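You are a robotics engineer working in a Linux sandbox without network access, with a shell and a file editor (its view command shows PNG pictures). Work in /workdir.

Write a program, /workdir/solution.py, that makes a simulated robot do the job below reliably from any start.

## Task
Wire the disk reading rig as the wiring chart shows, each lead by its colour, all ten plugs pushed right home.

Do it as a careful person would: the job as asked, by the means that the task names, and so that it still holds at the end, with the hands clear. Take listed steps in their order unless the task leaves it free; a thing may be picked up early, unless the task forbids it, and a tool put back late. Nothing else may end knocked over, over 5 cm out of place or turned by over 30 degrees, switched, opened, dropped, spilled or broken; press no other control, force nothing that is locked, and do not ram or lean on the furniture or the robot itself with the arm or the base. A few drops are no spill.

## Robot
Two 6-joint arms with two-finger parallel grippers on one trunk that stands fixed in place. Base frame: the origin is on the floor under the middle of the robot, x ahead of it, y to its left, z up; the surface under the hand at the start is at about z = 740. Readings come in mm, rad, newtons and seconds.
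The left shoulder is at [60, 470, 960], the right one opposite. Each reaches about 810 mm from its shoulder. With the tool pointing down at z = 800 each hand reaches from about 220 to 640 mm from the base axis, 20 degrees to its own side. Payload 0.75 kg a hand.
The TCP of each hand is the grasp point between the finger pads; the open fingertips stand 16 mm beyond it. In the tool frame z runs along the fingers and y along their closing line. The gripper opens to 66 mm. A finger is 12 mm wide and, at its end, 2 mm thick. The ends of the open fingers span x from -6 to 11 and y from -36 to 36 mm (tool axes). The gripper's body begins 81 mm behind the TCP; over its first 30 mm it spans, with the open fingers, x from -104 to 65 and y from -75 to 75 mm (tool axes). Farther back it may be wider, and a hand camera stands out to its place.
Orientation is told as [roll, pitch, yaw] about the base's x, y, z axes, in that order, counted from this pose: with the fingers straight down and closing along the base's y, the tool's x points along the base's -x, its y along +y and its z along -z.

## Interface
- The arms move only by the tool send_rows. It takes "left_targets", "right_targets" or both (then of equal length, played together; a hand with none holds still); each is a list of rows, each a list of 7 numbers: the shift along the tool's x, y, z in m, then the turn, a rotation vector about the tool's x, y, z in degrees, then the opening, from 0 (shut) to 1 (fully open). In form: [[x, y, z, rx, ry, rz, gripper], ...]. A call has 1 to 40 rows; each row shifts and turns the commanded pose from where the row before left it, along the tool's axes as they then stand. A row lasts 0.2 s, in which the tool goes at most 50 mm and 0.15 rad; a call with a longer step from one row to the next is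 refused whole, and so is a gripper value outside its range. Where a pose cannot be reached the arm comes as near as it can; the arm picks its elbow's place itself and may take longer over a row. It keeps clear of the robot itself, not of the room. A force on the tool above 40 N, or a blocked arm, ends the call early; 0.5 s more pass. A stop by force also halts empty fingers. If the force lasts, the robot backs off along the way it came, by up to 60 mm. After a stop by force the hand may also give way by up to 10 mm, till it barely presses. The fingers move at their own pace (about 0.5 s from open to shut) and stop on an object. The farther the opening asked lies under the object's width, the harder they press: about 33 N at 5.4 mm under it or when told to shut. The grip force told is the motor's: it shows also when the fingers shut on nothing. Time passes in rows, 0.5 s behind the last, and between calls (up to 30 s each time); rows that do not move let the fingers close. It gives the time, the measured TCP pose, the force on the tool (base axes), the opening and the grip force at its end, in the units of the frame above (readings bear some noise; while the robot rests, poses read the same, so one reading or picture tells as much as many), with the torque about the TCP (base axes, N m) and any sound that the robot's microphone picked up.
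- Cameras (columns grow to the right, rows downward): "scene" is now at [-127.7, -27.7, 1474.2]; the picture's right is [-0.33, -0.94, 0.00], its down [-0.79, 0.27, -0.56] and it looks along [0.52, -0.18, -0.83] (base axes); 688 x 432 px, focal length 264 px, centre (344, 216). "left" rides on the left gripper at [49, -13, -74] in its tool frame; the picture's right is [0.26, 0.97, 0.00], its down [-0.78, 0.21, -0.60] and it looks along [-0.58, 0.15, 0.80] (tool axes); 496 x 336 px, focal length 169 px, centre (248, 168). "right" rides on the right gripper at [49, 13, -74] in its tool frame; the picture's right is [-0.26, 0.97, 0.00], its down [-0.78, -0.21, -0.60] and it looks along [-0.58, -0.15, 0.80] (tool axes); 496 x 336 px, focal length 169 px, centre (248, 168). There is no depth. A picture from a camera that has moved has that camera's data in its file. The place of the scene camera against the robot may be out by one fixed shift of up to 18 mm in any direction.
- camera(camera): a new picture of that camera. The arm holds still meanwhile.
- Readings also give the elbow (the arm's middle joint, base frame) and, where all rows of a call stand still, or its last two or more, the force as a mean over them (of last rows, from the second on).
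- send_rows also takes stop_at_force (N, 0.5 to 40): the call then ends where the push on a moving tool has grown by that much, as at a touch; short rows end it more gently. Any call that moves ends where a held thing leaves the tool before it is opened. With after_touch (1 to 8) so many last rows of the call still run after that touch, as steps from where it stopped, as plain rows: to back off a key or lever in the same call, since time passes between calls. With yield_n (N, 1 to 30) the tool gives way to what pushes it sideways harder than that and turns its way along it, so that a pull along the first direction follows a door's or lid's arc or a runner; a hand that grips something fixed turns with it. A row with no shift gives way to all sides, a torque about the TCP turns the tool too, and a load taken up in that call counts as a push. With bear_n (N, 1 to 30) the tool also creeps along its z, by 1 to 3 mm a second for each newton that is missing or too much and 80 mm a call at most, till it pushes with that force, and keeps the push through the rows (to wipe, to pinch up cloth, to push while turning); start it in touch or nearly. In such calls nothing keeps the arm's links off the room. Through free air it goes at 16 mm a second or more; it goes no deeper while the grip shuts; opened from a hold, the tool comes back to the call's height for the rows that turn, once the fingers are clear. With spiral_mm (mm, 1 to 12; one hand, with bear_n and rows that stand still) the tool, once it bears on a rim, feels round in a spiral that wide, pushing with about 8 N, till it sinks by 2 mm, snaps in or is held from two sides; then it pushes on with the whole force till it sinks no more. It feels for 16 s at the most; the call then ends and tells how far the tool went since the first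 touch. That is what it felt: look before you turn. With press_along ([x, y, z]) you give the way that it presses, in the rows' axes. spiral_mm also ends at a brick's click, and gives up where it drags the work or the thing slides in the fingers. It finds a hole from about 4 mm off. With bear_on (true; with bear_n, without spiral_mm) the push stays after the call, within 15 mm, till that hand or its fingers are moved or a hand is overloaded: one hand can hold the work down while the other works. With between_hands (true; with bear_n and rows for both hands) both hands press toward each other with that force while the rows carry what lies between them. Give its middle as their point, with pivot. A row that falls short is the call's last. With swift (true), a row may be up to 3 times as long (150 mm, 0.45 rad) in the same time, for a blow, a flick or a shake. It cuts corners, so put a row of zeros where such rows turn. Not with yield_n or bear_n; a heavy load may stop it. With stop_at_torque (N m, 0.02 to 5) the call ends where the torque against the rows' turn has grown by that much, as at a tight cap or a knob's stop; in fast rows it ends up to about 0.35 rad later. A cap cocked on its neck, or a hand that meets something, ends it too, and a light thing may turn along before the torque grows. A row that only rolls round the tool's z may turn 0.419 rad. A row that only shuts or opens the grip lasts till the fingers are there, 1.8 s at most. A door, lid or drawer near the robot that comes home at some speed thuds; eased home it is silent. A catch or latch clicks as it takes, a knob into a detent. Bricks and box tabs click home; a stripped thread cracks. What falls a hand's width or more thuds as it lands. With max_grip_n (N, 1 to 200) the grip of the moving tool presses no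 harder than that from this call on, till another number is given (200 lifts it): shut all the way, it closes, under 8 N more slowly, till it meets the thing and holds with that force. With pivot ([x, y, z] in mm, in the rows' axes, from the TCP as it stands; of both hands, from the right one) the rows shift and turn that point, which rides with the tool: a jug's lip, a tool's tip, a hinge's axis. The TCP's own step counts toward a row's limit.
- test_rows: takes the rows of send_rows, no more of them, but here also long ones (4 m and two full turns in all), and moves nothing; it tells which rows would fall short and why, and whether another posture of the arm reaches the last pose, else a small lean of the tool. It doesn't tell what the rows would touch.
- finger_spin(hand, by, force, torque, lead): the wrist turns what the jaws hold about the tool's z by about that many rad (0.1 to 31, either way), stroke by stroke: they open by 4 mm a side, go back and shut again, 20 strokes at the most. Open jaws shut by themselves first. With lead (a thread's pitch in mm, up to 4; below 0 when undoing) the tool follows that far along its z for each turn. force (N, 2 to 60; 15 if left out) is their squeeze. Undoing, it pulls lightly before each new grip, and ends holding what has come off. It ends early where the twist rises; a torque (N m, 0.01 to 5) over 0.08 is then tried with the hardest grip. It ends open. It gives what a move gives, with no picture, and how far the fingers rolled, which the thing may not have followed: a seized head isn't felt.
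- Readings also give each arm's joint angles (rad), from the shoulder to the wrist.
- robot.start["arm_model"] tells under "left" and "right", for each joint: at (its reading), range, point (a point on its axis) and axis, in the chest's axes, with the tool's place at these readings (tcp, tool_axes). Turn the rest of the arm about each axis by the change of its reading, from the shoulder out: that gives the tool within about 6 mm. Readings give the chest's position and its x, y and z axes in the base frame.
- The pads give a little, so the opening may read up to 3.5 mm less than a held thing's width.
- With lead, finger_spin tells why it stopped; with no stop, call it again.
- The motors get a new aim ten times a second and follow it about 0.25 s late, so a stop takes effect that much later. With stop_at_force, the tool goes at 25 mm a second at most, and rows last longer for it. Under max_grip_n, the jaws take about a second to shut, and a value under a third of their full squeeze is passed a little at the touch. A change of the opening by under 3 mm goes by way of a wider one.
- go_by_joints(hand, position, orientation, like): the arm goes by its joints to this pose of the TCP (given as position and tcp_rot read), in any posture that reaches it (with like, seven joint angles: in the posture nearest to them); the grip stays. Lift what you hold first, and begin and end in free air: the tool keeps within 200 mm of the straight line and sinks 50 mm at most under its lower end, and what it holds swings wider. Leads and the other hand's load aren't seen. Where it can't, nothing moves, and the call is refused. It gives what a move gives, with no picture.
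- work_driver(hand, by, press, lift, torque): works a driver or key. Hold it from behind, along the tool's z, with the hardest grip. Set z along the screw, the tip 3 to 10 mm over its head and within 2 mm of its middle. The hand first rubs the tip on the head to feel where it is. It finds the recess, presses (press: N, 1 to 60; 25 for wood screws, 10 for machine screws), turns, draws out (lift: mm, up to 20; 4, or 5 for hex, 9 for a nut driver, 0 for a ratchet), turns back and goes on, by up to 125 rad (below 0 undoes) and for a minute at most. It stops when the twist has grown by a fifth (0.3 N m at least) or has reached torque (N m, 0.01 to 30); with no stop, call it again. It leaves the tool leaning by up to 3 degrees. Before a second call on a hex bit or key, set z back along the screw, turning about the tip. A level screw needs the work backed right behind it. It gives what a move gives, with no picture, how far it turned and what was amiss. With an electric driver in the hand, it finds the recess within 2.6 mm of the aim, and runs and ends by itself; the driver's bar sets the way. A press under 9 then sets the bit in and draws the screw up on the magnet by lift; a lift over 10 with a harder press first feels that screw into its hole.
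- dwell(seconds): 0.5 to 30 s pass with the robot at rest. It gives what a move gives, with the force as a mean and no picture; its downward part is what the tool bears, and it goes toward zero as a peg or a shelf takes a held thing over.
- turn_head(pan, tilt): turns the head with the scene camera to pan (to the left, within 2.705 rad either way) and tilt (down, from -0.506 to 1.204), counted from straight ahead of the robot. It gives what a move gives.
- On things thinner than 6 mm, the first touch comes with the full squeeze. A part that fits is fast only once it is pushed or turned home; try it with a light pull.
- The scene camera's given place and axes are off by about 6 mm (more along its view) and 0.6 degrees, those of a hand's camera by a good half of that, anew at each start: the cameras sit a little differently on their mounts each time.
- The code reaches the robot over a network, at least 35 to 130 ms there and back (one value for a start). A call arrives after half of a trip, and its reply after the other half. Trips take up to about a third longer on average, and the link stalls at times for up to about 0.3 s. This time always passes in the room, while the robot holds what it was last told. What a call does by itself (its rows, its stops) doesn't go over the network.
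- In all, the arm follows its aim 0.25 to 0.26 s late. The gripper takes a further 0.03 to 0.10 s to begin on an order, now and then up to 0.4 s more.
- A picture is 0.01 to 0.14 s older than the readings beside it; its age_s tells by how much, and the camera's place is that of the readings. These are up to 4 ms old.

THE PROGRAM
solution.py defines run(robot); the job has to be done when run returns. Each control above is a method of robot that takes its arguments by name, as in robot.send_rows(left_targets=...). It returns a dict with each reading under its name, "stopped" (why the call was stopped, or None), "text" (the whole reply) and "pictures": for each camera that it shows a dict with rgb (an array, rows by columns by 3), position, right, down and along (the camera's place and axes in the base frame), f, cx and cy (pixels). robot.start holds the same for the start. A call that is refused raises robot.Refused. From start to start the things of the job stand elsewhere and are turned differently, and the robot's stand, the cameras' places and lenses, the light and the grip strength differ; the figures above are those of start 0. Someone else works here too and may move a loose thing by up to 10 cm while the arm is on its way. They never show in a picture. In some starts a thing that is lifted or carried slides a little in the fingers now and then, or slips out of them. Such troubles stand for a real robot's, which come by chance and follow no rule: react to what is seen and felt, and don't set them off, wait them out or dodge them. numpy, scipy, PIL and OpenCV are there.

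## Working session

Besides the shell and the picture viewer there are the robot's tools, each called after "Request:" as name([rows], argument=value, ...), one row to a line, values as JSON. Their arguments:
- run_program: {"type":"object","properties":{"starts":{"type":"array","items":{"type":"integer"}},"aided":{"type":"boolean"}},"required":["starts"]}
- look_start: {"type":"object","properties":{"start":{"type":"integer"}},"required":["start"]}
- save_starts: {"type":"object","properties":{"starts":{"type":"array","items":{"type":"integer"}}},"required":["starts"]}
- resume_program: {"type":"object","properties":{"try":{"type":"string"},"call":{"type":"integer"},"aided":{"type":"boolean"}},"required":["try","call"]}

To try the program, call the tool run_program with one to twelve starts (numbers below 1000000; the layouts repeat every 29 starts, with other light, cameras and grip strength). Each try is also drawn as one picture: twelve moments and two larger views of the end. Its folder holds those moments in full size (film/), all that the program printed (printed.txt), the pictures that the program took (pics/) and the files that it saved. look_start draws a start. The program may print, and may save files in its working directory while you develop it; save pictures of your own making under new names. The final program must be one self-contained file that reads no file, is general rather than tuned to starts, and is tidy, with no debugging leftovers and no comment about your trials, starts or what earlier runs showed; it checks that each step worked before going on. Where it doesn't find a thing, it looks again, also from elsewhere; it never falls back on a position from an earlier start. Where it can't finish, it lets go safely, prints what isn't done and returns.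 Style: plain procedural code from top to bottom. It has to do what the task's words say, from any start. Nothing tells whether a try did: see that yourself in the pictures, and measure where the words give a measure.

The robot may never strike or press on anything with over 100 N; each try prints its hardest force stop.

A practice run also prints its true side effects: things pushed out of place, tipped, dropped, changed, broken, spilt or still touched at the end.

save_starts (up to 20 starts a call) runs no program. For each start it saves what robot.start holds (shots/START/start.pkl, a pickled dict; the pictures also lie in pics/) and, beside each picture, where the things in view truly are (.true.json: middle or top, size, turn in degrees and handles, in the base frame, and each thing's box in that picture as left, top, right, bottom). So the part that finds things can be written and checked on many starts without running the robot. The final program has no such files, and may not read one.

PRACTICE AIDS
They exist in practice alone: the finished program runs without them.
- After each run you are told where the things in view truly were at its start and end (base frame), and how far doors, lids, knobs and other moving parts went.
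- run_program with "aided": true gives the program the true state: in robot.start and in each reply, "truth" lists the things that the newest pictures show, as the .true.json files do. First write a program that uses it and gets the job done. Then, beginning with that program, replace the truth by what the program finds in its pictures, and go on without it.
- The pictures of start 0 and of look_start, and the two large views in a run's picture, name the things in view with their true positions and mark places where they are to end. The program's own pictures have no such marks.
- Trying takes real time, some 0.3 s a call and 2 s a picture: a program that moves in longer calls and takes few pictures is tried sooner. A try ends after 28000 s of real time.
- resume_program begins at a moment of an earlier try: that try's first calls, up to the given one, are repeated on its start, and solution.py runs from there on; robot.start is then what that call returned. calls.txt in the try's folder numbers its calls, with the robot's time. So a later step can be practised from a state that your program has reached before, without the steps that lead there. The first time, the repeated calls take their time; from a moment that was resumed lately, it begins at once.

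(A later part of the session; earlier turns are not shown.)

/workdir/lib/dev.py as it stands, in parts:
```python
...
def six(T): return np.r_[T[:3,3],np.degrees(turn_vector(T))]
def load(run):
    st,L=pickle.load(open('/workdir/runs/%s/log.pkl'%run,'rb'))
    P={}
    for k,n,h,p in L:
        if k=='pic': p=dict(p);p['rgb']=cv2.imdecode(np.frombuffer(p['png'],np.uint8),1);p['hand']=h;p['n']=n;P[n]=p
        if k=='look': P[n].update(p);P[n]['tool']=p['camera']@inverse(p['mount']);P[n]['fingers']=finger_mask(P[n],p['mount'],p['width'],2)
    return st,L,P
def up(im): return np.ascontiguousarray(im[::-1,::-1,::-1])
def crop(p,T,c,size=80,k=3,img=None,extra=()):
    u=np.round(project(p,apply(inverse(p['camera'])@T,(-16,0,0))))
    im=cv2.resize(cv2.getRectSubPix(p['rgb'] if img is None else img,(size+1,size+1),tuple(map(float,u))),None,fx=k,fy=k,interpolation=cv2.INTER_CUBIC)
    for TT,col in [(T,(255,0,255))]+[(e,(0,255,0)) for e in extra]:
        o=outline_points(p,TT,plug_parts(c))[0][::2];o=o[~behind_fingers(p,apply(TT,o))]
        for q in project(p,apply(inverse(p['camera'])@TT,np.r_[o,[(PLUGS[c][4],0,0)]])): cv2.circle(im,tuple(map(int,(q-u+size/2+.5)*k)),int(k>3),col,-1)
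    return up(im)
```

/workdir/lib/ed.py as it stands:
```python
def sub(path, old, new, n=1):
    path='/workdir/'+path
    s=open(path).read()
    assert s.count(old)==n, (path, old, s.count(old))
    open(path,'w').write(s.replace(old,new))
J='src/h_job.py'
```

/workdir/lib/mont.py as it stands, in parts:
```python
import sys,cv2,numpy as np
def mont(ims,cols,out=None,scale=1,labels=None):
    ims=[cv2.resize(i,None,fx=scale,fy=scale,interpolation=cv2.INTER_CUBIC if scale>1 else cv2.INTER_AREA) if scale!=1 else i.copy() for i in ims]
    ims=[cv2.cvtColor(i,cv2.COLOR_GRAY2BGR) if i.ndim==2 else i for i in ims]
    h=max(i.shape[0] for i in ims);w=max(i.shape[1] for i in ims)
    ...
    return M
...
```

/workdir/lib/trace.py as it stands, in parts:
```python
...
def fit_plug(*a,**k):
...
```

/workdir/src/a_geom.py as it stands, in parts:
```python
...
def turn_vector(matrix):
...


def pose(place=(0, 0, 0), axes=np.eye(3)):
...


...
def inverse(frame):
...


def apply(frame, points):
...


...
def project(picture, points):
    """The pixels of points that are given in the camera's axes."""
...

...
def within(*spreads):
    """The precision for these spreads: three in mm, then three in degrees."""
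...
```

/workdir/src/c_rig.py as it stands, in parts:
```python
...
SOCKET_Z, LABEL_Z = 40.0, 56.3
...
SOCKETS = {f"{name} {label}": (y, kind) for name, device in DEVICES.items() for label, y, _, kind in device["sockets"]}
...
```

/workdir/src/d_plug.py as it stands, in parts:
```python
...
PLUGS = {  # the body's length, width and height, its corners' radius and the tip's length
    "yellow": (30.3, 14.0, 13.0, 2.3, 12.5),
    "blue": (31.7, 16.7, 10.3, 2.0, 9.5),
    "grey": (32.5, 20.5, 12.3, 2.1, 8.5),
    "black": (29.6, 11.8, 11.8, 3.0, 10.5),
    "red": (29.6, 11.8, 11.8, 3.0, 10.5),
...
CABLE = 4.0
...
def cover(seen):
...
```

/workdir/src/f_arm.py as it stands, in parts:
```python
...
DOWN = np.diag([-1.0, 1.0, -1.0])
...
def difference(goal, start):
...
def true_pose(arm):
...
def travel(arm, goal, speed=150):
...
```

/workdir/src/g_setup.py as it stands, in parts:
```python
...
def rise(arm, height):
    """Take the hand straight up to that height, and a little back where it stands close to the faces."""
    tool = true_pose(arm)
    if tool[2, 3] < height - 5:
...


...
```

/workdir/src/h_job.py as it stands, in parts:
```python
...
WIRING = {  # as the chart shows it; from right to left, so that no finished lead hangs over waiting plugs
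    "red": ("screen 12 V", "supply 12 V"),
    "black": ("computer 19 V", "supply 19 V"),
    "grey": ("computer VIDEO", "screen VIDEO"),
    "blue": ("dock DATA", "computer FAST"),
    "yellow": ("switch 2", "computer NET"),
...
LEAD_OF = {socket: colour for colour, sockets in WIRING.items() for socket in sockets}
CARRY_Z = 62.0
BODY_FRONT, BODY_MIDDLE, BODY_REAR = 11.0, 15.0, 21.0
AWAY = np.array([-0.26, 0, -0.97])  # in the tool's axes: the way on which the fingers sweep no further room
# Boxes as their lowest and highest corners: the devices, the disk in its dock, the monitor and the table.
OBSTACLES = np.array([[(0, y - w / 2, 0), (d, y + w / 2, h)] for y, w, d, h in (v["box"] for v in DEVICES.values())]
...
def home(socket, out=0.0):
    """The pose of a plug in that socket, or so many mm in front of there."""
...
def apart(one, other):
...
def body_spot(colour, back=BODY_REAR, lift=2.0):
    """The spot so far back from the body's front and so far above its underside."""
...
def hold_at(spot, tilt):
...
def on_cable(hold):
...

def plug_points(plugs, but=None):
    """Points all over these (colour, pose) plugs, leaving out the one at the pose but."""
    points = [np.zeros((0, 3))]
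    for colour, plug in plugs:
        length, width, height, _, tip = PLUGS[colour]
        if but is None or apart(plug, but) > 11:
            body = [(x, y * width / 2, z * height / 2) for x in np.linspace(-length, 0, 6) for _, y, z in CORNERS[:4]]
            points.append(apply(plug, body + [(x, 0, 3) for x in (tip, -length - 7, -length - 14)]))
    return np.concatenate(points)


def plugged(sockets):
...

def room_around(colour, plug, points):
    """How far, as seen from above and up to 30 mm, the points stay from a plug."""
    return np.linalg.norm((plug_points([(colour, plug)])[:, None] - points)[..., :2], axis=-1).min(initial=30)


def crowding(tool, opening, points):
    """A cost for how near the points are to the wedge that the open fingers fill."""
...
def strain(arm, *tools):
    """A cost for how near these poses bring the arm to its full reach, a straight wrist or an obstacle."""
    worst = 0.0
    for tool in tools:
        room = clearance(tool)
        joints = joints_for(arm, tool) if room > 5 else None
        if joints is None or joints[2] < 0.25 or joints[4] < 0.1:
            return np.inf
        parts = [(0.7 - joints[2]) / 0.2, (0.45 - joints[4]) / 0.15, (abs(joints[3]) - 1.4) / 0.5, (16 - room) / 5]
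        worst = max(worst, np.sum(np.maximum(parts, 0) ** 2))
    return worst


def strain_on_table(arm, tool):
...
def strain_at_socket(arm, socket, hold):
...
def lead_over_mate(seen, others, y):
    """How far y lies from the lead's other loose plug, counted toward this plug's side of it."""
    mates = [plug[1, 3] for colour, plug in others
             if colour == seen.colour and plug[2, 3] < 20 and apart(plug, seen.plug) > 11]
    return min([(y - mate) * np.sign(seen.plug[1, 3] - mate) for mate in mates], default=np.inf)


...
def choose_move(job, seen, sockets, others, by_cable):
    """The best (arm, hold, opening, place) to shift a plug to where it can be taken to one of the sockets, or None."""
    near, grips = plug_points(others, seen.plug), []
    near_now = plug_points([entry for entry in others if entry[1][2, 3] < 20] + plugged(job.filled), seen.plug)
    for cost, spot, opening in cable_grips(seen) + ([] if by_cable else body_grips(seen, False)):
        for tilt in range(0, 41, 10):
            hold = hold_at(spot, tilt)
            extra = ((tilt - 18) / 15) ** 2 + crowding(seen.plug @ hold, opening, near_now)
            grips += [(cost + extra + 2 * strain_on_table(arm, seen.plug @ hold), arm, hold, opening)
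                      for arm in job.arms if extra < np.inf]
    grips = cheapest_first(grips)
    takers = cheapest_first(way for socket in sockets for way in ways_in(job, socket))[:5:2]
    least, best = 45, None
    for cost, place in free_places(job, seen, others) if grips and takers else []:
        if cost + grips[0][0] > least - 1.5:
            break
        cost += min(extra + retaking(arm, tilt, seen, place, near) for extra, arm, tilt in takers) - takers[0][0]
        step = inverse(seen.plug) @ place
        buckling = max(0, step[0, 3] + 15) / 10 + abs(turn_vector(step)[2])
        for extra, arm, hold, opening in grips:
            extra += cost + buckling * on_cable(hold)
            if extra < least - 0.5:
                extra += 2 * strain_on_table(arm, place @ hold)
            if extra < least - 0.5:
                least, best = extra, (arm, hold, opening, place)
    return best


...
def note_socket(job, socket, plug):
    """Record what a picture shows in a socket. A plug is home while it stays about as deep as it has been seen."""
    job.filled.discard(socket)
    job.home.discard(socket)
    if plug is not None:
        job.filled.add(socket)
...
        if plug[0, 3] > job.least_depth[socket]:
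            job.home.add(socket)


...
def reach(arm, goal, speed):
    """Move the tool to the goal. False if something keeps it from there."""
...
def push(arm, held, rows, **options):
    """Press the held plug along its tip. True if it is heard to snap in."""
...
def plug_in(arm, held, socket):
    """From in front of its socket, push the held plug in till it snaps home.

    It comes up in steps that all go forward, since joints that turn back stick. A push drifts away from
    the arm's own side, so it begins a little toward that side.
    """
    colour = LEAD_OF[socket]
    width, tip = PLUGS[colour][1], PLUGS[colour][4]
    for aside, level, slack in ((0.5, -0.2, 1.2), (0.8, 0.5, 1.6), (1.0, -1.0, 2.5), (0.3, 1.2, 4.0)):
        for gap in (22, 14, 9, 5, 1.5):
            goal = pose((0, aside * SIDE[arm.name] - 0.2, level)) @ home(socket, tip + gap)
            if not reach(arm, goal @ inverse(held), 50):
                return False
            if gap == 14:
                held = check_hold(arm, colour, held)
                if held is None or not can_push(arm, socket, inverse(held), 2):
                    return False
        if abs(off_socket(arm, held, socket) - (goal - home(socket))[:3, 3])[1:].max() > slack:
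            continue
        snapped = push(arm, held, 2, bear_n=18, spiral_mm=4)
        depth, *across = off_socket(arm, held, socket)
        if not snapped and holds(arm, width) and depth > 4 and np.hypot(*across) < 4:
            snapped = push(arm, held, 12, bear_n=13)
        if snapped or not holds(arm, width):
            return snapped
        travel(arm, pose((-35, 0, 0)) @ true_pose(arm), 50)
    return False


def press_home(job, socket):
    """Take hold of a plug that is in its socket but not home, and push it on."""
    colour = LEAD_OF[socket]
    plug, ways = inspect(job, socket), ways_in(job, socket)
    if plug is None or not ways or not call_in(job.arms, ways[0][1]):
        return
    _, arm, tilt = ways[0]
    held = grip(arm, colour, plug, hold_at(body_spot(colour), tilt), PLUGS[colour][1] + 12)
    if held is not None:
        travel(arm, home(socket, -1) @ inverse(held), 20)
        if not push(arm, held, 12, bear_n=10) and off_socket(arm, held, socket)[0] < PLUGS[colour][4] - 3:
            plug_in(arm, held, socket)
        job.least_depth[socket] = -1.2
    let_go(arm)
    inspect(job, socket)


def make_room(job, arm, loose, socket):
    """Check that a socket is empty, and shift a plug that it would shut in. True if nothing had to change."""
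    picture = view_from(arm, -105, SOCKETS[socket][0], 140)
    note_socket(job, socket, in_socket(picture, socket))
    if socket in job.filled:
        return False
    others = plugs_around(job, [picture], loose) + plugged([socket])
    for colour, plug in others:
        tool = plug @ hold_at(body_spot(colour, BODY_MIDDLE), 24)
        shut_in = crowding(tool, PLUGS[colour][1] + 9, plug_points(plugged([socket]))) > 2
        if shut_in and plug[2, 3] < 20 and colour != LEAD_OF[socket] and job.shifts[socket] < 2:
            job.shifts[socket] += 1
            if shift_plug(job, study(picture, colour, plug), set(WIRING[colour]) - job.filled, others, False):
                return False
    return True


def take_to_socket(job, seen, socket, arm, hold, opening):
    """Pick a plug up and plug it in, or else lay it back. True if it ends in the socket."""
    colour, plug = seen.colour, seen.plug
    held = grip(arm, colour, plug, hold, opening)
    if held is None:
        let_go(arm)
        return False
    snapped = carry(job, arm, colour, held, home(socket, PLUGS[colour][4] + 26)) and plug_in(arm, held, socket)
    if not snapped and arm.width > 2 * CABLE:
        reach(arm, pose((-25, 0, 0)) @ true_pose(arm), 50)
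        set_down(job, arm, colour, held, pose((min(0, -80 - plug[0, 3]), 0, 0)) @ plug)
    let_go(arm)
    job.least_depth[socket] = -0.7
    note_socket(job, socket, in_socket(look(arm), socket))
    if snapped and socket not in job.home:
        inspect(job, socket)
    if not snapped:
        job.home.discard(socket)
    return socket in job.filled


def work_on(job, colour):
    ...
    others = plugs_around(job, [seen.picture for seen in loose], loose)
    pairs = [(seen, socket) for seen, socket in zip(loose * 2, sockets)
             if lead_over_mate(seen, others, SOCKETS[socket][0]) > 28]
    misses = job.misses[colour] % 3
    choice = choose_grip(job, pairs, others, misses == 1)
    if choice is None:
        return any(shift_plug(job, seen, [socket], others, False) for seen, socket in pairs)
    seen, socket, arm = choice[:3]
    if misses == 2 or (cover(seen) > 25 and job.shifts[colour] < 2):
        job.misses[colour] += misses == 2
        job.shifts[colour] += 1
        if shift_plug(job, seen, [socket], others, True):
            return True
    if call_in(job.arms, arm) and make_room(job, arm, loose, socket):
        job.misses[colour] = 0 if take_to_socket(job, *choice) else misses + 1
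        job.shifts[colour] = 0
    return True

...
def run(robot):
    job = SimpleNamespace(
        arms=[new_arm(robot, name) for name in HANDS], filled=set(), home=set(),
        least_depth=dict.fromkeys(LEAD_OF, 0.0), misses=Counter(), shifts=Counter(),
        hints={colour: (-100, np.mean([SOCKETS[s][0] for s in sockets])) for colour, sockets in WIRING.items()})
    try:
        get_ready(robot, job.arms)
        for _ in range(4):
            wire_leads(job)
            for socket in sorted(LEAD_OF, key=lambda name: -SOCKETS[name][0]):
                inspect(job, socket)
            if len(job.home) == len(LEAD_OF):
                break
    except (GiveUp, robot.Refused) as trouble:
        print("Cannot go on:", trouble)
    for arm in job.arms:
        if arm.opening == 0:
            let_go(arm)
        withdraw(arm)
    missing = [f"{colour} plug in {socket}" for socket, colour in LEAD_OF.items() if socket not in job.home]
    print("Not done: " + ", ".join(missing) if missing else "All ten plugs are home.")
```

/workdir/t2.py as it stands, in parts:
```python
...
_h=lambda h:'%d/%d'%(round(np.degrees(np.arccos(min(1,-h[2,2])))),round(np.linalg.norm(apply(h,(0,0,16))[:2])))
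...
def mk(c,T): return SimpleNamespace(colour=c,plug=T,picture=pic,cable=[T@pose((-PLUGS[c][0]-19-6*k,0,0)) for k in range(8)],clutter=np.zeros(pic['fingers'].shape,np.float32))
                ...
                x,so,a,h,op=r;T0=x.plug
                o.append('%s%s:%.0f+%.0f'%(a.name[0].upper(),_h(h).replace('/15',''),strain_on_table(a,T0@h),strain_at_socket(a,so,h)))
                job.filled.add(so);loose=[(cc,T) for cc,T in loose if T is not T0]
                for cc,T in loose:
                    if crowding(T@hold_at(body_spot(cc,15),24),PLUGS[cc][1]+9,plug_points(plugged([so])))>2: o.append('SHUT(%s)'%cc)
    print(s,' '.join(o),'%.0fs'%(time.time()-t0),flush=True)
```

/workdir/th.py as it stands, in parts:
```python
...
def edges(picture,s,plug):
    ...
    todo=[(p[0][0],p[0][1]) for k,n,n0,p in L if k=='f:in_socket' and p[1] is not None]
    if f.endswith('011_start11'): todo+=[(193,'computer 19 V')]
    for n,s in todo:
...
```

View /workdir/v/a.png

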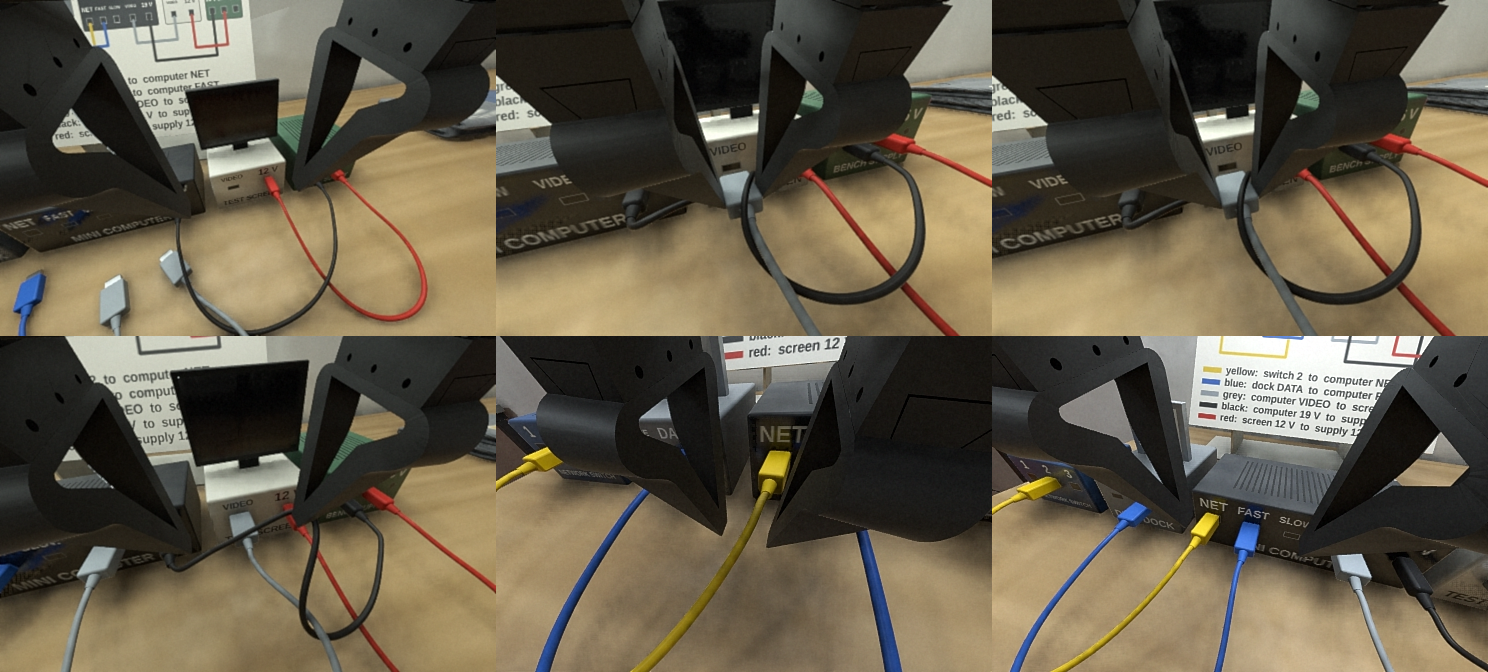

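```bash
cd /workdir && cat > t.py <<'EOF'
exec(open('lib/dev.py').read())
for run,a in (('015_start40',378),('015_start10',263),('011_start17',177)):
  st,L,P=load(run)
  for k,n,h,p in L:
    if a<=n<=a+3:
        if k=='send': print(n,'true',six(p['true']@pose(axes=DOWN)).round(1),'aim-read',difference(p['aim'],p['read'])[:3].round(1),'q',p['joints'],p['force'],p['width'])
        if k=='send_rows': print('    ',p['time_s'],[l for l in p['text'].split('\n') if not l.startswith(('time_s','left_','right_','chest','head pan','left joints allow','right joints allow'))])
ims=[]
def loop(socket):
    a,b=[SOCKETS[s][0] for s in WIRING[LEAD_OF[socket]]];mid=(a+b)/2;half=SOCKETS[socket][0]-mid
    t=np.radians(np.arange(0,91,5))
    return np.c_[-44-(150-0.5*abs(half))*np.sin(t),mid+half*np.cos(t)**0.7,40-36*np.sin(t)**2]
for run,ns in (('015_start10',(110,112)),('015_start0',(256,)),('015_start6',(268,))):
  st,L,P=load(run)
  for n in ns:
    p=P[max(m for m in P if m<=n and P[m].get('camera',np.eye(4))[2,3]>175)];im=p['rgb'].copy()
    for s in LEAD_OF:
        for q in project(p,apply(inverse(p['camera']),loop(s))): cv2.circle(im,tuple(map(int,np.clip(q,-9,999).round())),1,(255,0,255),-1)
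    ims.append(up(im))
cv2.imwrite('v/a.png',np.vstack([np.hstack(ims[:2]),np.hstack(ims[2:])]))
EOF
python3 t.py
```

```text
     514.9 []
378 true [-31.6  84.6  52.2  -0.1 -14.9   0.4] aim-read [ 1.   2.  -5.6] q [ 0.9   1.04  0.79 -0.25  1.18  0.93] [-8. 10.  0.] 12.9
     519.2 ['the left tool went since the first touch: [6.5, -0.5, 0.1]', 'heard: snap', 'stops so far: 1, the hardest at 40 N', 'stopped in row 2 (left hand): the force on the tool passed its limit at 40 N (the readings are from after the stop); the commanded pose is now the measured one']
379 true [-16.3  83.1  52.    2.3 -12.3  -0.3] aim-read [0. 0. 0.] q [ 0.88  1.23  0.41 -0.22  1.42  0.84] [-1.5  0.8  4.1] 12.7
     520.6 ['stops so far: 1, the hardest at 40 N']
380 true [-17.   84.3  52.1   2.5 -12.2  -0.3] aim-read [ 0.7 -1.2 -0.1] q [ 0.88  1.22  0.42 -0.22  1.42  0.84] [-6.5  7.7  0.4] 25.7
     522.4 ['stops so far: 2, the hardest at 40 N', 'stopped in row 5 (left hand): the arm was blocked; the commanded pose is now the measured one']
381 true [-51.6  96.9  34.2   7.3  -8.5  -0.9] aim-read [0. 0. 0.] q [ 0.91  1.14  0.65 -0.23  1.39  0.88] [ 0.8 -1.5 -0.7] 25.7
     364.2 []
263 true [-32.   84.3  52.7   0.1 -13.8  -0.6] aim-read [ 0.6  2.8 -5.9] q [ 0.77  1.03  0.8  -0.19  1.16  0.76] [-9.2  8.3  0.2] 13.0
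     368.4 ['the left tool went since the first touch: [6.6, -0.3, -0.6]', 'heard: snap', 'stops so far: 1, the hardest at 40 N', 'stopped in row 2 (left hand): the force on the tool passed its limit at 40 N (the readings are from after the stop); the commanded pose is now the measured one']
264 true [-17.   83.6  51.2   2.6 -11.2  -0.7] aim-read [0. 0. 0.] q [ 0.75  1.21  0.43 -0.17  1.41  0.7 ] [ 4.8 -4.4  5.5] 13.0
     369.7 ['stops so far: 1, the hardest at 40 N']
265 true [-18.2  84.4  48.    2.7 -10.9  -0.8] aim-read [ 1.2 -0.8  3.2] q [ 0.75  1.21  0.45 -0.17  1.4   0.7 ] [ 4.4 -4.3 -0.3] 25.9
     371.3 ['stops so far: 1, the hardest at 40 N']
266 true [-44.5  85.6  86.6   3.1 -10.4  -0.9] aim-read [ 1.9 -3.6 19. ] q [ 0.78  1.02  0.71 -0.17  1.35  0.74] [  9.6 -11.   -1.2] 25.9
     265.0 ['the right tool went since the first touch: [5.6, -1.0, -2.6]', 'stopped in row 2 (right hand): it sank and bears again, or is held from two sides; the commanded pose is now the measured one']
177 true [-21.9 -35.5  48.3  -0.7 -16.3  -0.8] aim-read [0. 0. 0.] q [ 0.87  0.93  1.03 -0.27  1.    0.98] [-1.7 -2.4  1.6] 19.9
     270.4 ['the right tool went since the first touch: [7.7, 0.1, -0.8]', 'heard: snap', 'stops so far: 1, the hardest at 40 N', 'stopped in row 2 (right hand): the force on the tool passed its limit at 40 N (the readings are from after the stop); the commanded pose is now the measured one']
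178 true [-13.8 -34.9  47.9  -3.  -12.5   0.6] aim-read [0. 0. 0.] q [ 0.85  1.01  0.85 -0.22  1.15  0.89] [3.8 4.3 5.8] 20.0
     271.8 ['stops so far: 1, the hardest at 40 N']
179 true [-14.4 -34.2  46.6  -2.8 -12.6   0.6] aim-read [ 0.6 -0.7  1.2] q [ 0.85  1.01  0.86 -0.22  1.14  0.9 ] [3.2 4.6 0.7] 33.0
     273.4 ['stops so far: 1, the hardest at 40 N']
180 true [-40.  -35.9  88.5  -3.4 -12.4   0.6] aim-read [-0.1  2.6 15.3] q [ 0.89  0.87  0.98 -0.22  1.17  0.93] [ 7.1  8.4 -2.1] 33.0
```

View /workdir/v/a.png

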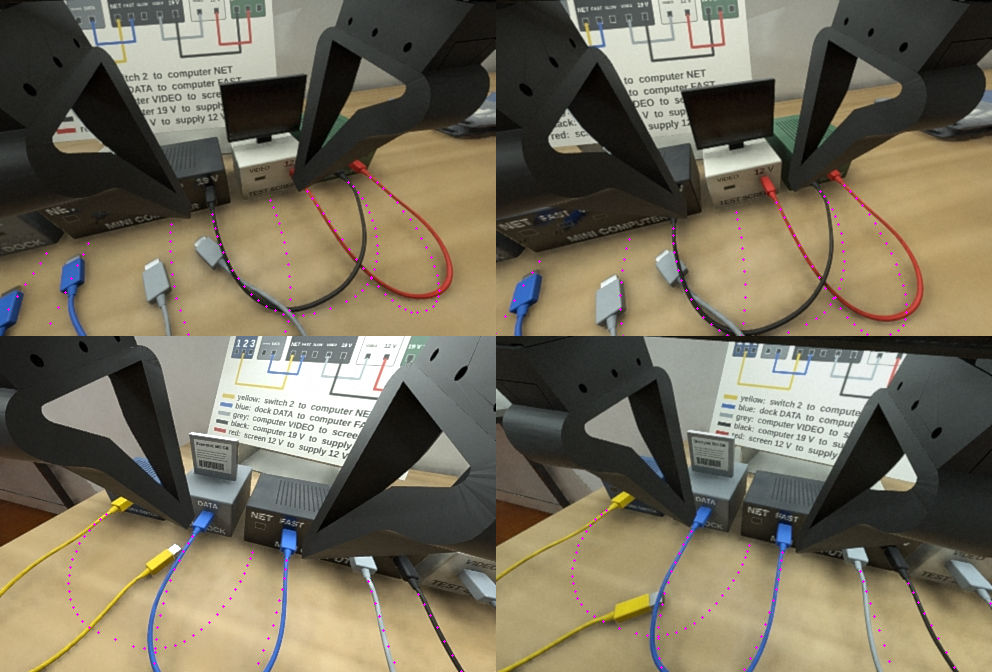

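```bash
cd /workdir && cat > t.py <<'EOF'
exec(open('th.py').read().split('D=[]')[0])
S='computer 19 V';ims=[]
for run,ns in (('015_start10',(83,281,283)),('015_start40',())):
  st,L,P=load(run)
  for n in ns:
    p=P[n];T=fit_plug(p,'black',home(S,1.2),within(3, 0.7, 0.4, 1, 1.3, 2),(4,2.5,2,2))[0];print(n,p['camera'][:3,3],six(inverse(home(S))@T),edges(p,S,T))
    g=(255*(p['rgb']/255)**0.5*1.5).clip(0,255).astype(np.uint8)
    ims.append(crop(p,home(S),'black',56,7,img=g))
cv2.imwrite('v/a.png',np.hstack(ims))
EOF
python3 t.py; grep -h 'in_socket' runs/015_*/trace.txt | grep -v empty | python3 -c "
import sys,re,numpy as np
D={}
for l in sys.stdin:
    m=re.search(r'in_socket (.*) \[(.*?)\]',l);D.setdefault(m.group(1),[]).append(np.array(m.group(2).split(),float))
np.set_printoptions(precision=1,suppress=True,linewidth=200)
for k,v in D.items(): v=np.array(v);print('%-15s'%k,np.percentile(v[:,0],[0,10,50,90,100]),np.percentile(v[:,5],[0,10,50,90,100]))
"
```

```text
83 [-117.46  -73.69  149.72] [ 0.84 -0.18 -0.    0.06  0.15  0.42] [np.float64(0.8239999040961266), np.float64(1.4888664549216628)]
281 [-188.93 -177.29  185.56] [ 0.87  0.17  0.06  0.03 -0.08  0.51] [np.float64(1.0004224129661452), np.float64(1.3219234496355057)]
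283 [-122.77  -67.95  156.21] [ 0.69 -0.51 -0.02  0.    0.3   2.39] [np.float64(0.2949623018503189), np.float64(0.4628976546227932)]
screen 12 V     [-0.5  0.2  0.4  0.6  0.9] [-1.8 -1.3 -0.8 -0.2 -0.2]
supply 12 V     [0.1 0.4 0.6 0.8 0.9] [-1.3 -0.8 -0.5 -0.1  0.3]
supply 19 V     [0.2 0.3 0.5 0.8 0.8] [-1.1 -0.8  0.   0.6  1. ]
computer 19 V   [0.  0.2 0.6 0.8 0.9] [-1.1 -0.7 -0.2  0.7  2.4]
screen VIDEO    [-1.9 -0.6  0.4  0.6  0.6] [-3.  -0.6  0.2  0.7  0.9]
computer VIDEO  [-0.2  0.2  0.6  0.9  1. ] [-0.7 -0.4  0.3  0.5  0.8]
dock DATA       [-1.3 -1.2  0.   0.2  0.4] [-0.9 -0.6 -0.1  0.2  1.4]
computer FAST   [-0.8 -0.6  0.2  0.5  0.5] [-1.1 -1.  -0.7  0.2  0.4]
switch 2        [0.4 0.5 0.7 1.1 1.1] [-0.6 -0.4 -0.1  0.1  0.2]
computer NET    [-0.3  0.1  0.7  1.   1.2] [-5.2 -2.4 -1.1 -0.6 -0.3]
```

View /workdir/v/a.png

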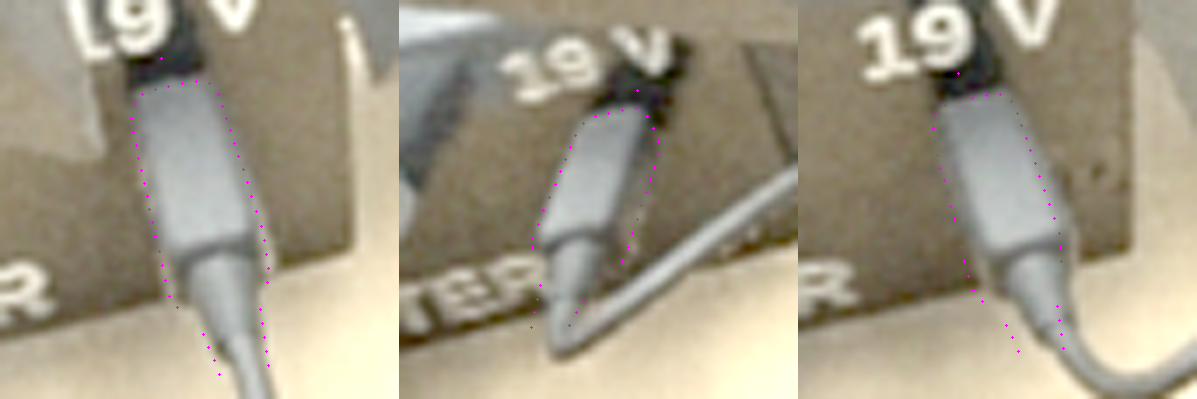

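```bash
cd /workdir && python3 - <<'EOF'
exec(open('lib/ed.py').read())
sub(J,'''def plug_points(plugs, but=None):
    """Points all over these (colour, pose) plugs, leaving out the one at the pose but."""''','''def hanging_cable(colour, y):
    """Points of the arc in which a lead hangs from its socket at y, as far as it is well above the table."""
    middle = np.mean([SOCKETS[socket][0] for socket in WIRING[colour]])
    out = np.linspace(0, 0.72, 15)
    return np.c_[-44 - (150 - abs(y - middle) / 2) * out, middle + (y - middle) * (1 - out ** 2) ** 0.35,
                 SOCKET_Z - 36 * out ** 2]


def plug_points(plugs, but=None):
    """Points all over these (colour, pose) plugs and their hanging cables, leaving out the plug at the pose but."""''')
sub(J,'''(tip, -length - 7, -length - 14)]))
''','''(tip, -length - 7, -length - 14, -length - 21)]))
            if plug[2, 3] == SOCKET_Z:
                points.append(hanging_cable(colour, plug[1, 3]))
''')
sub(J,'(0.7 - joints[2]) / 0.2','(0.85 - joints[2]) / 0.2')
sub(J,'''                extra += 2 * strain_on_table(arm, place @ hold)
''','''                way = [pose(s * (seen.plug - place)[:3, 3]) @ place @ hold for s in (0, 0.3, 0.6) if on_cable(hold)]
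                extra += 2 * strain_on_table(arm, place @ hold) + sum(crowding(t, CABLE, hanging) for t in way)
''')
sub(J,'''    near_now = plug_points([entry for entry in others if entry[1][2, 3] < 20] + plugged(job.filled), seen.plug)
''','''    hanging = plug_points(plugged(job.filled))
    near_now = np.r_[hanging, plug_points(on_table(others), seen.plug)]
''')
sub(J,'''def room_around(''','''def on_table(plugs):
    return [(colour, plug) for colour, plug in plugs if plug[2, 3] < SOCKET_Z / 2]


def room_around(''')
sub(J,'''    mates = [plug[1, 3] for colour, plug in others
             if colour == seen.colour and plug[2, 3] < 20 and apart(plug, seen.plug) > 11]
''','''    mates = [plug[1, 3] for colour, plug in on_table(others) if colour == seen.colour and apart(plug, seen.plug) > 11]
''')
sub(J,'''    for colour, plug in others:
        tool = plug @ hold_at(body_spot(colour, BODY_MIDDLE), 24)
        shut_in = crowding(tool, PLUGS[colour][1] + 9, plug_points(plugged([socket]))) > 2
        if shut_in and plug[2, 3] < 20 and colour''','''    hanging = plug_points(plugged([socket]))
    for colour, plug in on_table(others):
        tool = plug @ hold_at(body_spot(colour, BODY_MIDDLE), 24)
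        shut_in = crowding(tool, PLUGS[colour][1] + 8, hanging) > 4 or room_around(colour, plug, hanging) < 6
        if shut_in and colour''')
sub(J,'''    if misses == 2 or (cover(seen) > 25 and job.shifts[colour] < 2):
''','''    covered = cover(seen) > 25 or room_around(colour, seen.plug, plug_points(plugged(job.filled))) < 4
    if misses == 2 or (covered and job.shifts[colour] < 2):
''')
sub(J,'push(arm, held, 2, bear_n=18, spiral_mm=4)','push(arm, held, 2, bear_n=15, spiral_mm=4)')
sub(J,'''A plug is home while it stays about as deep as it has been seen."""''','''A plug is home while it stays straight and as deep as it has been."""''')
sub(J,'''        job.least_depth[socket] = max(job.least_depth[socket], min(plug[0, 3], 0.7) - 1)
        if plug[0, 3] > job.least_depth[socket]:
            job.home.add(socket)
''','''        depth, skew = job.limits[socket]
        job.limits[socket] = max(depth, min(plug[0, 3], 0.7) - 1), skew
        if plug[0, 3] > depth and abs(np.degrees(turn_vector(plug)[2])) < skew:
            job.home.add(socket)
''')
sub(J,'job.least_depth[socket] = -1.2','job.limits[socket] = LIMITS_ONCE_PRESSED')
sub(J,'job.least_depth[socket] = -0.7','job.limits[socket] = LIMITS')
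sub(J,'least_depth=dict.fromkeys(LEAD_OF, 0.0)','limits=dict.fromkeys(LEAD_OF, LIMITS)')
sub(J,'CARRY_Z = 62.0\n','''CARRY_Z = 62.0
# The least depth (mm) and the most skew (degrees) with which a plug may show in a picture and count as home.
LIMITS, LIMITS_ONCE_PRESSED = (-0.7, 2.1), (-1.2, 4.0)
''')
sub('src/g_setup.py','''    """Take the hand straight up to that height, and a little back where it stands close to the faces."""
    tool = true_pose(arm)
    if tool[2, 3] < height - 5:
        travel(arm, pose((np.clip(-75 - tool[0, 3], -25, 0), 0, height - tool[2, 3])) @ tool, 100)
''','''    """Take the hand up to that height, and a little back where it is close to the faces or to its full reach."""
    tool = true_pose(arm)
    up = height - tool[2, 3]
    for back in (np.clip(tool[0, 3] + 75, 0, 20), 30, 60):
        if up < 5 or travel(arm, pose((-back, 0, up)) @ tool, 60 if tool[2, 3] < 80 else 120):
            return
''')
sub('t2.py',"if crowding(T@hold_at(body_spot(cc,15),24),PLUGS[cc][1]+9,plug_points(plugged([so])))>2:","if cc!=c and (crowding(T@hold_at(body_spot(cc,15),24),PLUGS[cc][1]+8,plug_points(plugged([so])))>4 or room_around(cc,T,plug_points(plugged([so])))<6):")
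s=open('t2.py').read()
s=s.replace("o.append('SHUT(%s)'%cc)","""
                        job.filled.discard(so);m=choose_move(job,mk(cc,T),WIRING[cc],loose+plugged(job.filled|{so}),False);job.filled.add(so)
                        o.append('SHUT(%s %s>%s)'%(cc,six(T)[[0,1,5]],m and (m[0].name[0],_h(m[1]),str(six(m[3])[[0,1,5]]))))
                        if m: loose=[(c2,m[3] if T2 is T else T2) for c2,T2 in loose]""")
s=s.replace("o.append('%s%s:%.0f+%.0f'%(a.name[0].upper(),_h(h).replace('/15',''),strain_on_table(a,T0@h),strain_at_socket(a,so,h)))","o.append(('%s%s:%.0f+%.0f'%(a.name[0].upper(),_h(h).replace('/15',''),strain_on_table(a,T0@h),strain_at_socket(a,so,h))).replace(':0+0',''))")
open('t2.py','w').write(s)
EOF
(python3 t2.py 0 1 2 3 4 5 6 7 8 9 > o1.txt 2>&1 & python3 t2.py 10 11 12 13 14 15 16 17 18 19 > o2.txt 2>&1; wait); cat o1.txt o2.txt | tr -d "'." | tr -s ' '
```

```text
0 R27 R18 R24 SHUT(grey [-24 -24 28]>(r, 30/15, [-70 -39 20])) R24 R27 R21 L21 SHUT(yellow [-53 188 25]>(l, 20/15, [-70 113 0])) L21 L21 L18 17s
1 R15 R30:1+0 R24 R24 R27 R21 L21 L21 L21 L21 12s
2 R15 R24:3+0 R24 R24 R27 R24 L21 L30 L18:1+0 L15 14s
3 R21 R27 R27 R24 MOVE(grey [-44 6 -9]>(l, 20/15, [-70 -39 0]) 4s) R27 L24 L21 L18 L21 L15 18s
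4 R15:3+0 R24:7+1 R24 R21:1+3 R24 R21 R21 L21 L21 MOVE(yellow [-116 224 -8]>(l, 20/15, [-160 179 0]) 8s) R21 28s
5 R21 R27 R24 R27 R27 R24 L21 L21 SHUT(yellow [-49 192 23]>(l, 20/15, [-90 192 0])) L18 L18 18s
6 R15:2+0 R24:5+0 R24 R24 R27 R21 L21 L21 L21 L21 15s
7 R27 SHUT(black [ -90 -189 4]>(r, 20/15, [-110 -174 4])) R18 R24 R24 R27 R24 L21 SHUT(yellow [-99 171 2]>(l, 20/15, [-135 186 0])) L30 L21 L21 24s
8 R15:2+0 R24:5+0 R24 R24 R27 R21 L21 L21 L21 L21 17s
9 R27 R18 R24 R24 MOVE(grey [-33 38 -23]>(l, 20/15, [-90 -22 0]) 5s) R27 L30:1+0 L21 L21 L15 L15:1+0 21s
10 R18 R27 R24 SHUT(grey [-50 -43 12]>(r, 20/15, [-90 -43 12])) R24 R27 R21 L30 L21 L21 L21 13s
11 R15:1+0 R21:4+3 R24 SHUT(grey [-37 -52 27]>(r, 20/15, [-135 -67 0])) R24:0+1 R27 R21 L21 R21 L15 L15 20s
12 R21 R27 R24 R27 R27 L24 L21 L21 L15:1+0 L15:1+0 13s
13 R24:3+0 SHUT(black [ -27 -178 -6]>(r, 20/15, [ -70 -163 0])) R15:1+0 R24 R27 R27 L24 L21 L18 L15 L15 16s
14 R21 R27 R27:1+0 L36:1+0 R33 L24 L21 L21 L18 L21 14s
15 R15:1+0 R24:3+0 R24 R24 R27 R21 L21 L21 L18 L21 15s
16 R15:3+0 MOVE(red [ -54 -251 21]>(r, 10/15, [-160 -146 0]) 14s) R24 R24 R33:0+1 R27 R21 L24 SHUT(yellow [-71 158 -33]>(l, 10/15, [-70 113 0])) L21 L21 L15 39s
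17 R27 SHUT(black [ -47 -194 -10]>(r, 20/15, [ -70 -254 0])) R15 R24 R24:1+0 R27 R21 L21 L21 SHUT(yellow [-77 170 -15]>(l, 10/15, [-110 185 -15])) L15 L15 20s
18 R21 R27 R27 R48 MOVE(grey [-91 -34 -25]>(l, 20/15, [-160 -94 0]) 9s) L27 R27 L21 L21 L15 L18 25s
19 R18 R27 R24 R24 SHUT(grey [-42 -59 -5]>(r, 20/15, [-90 -44 0])) R27 R21 L21 L21 L15:1+0 L15 16s
```

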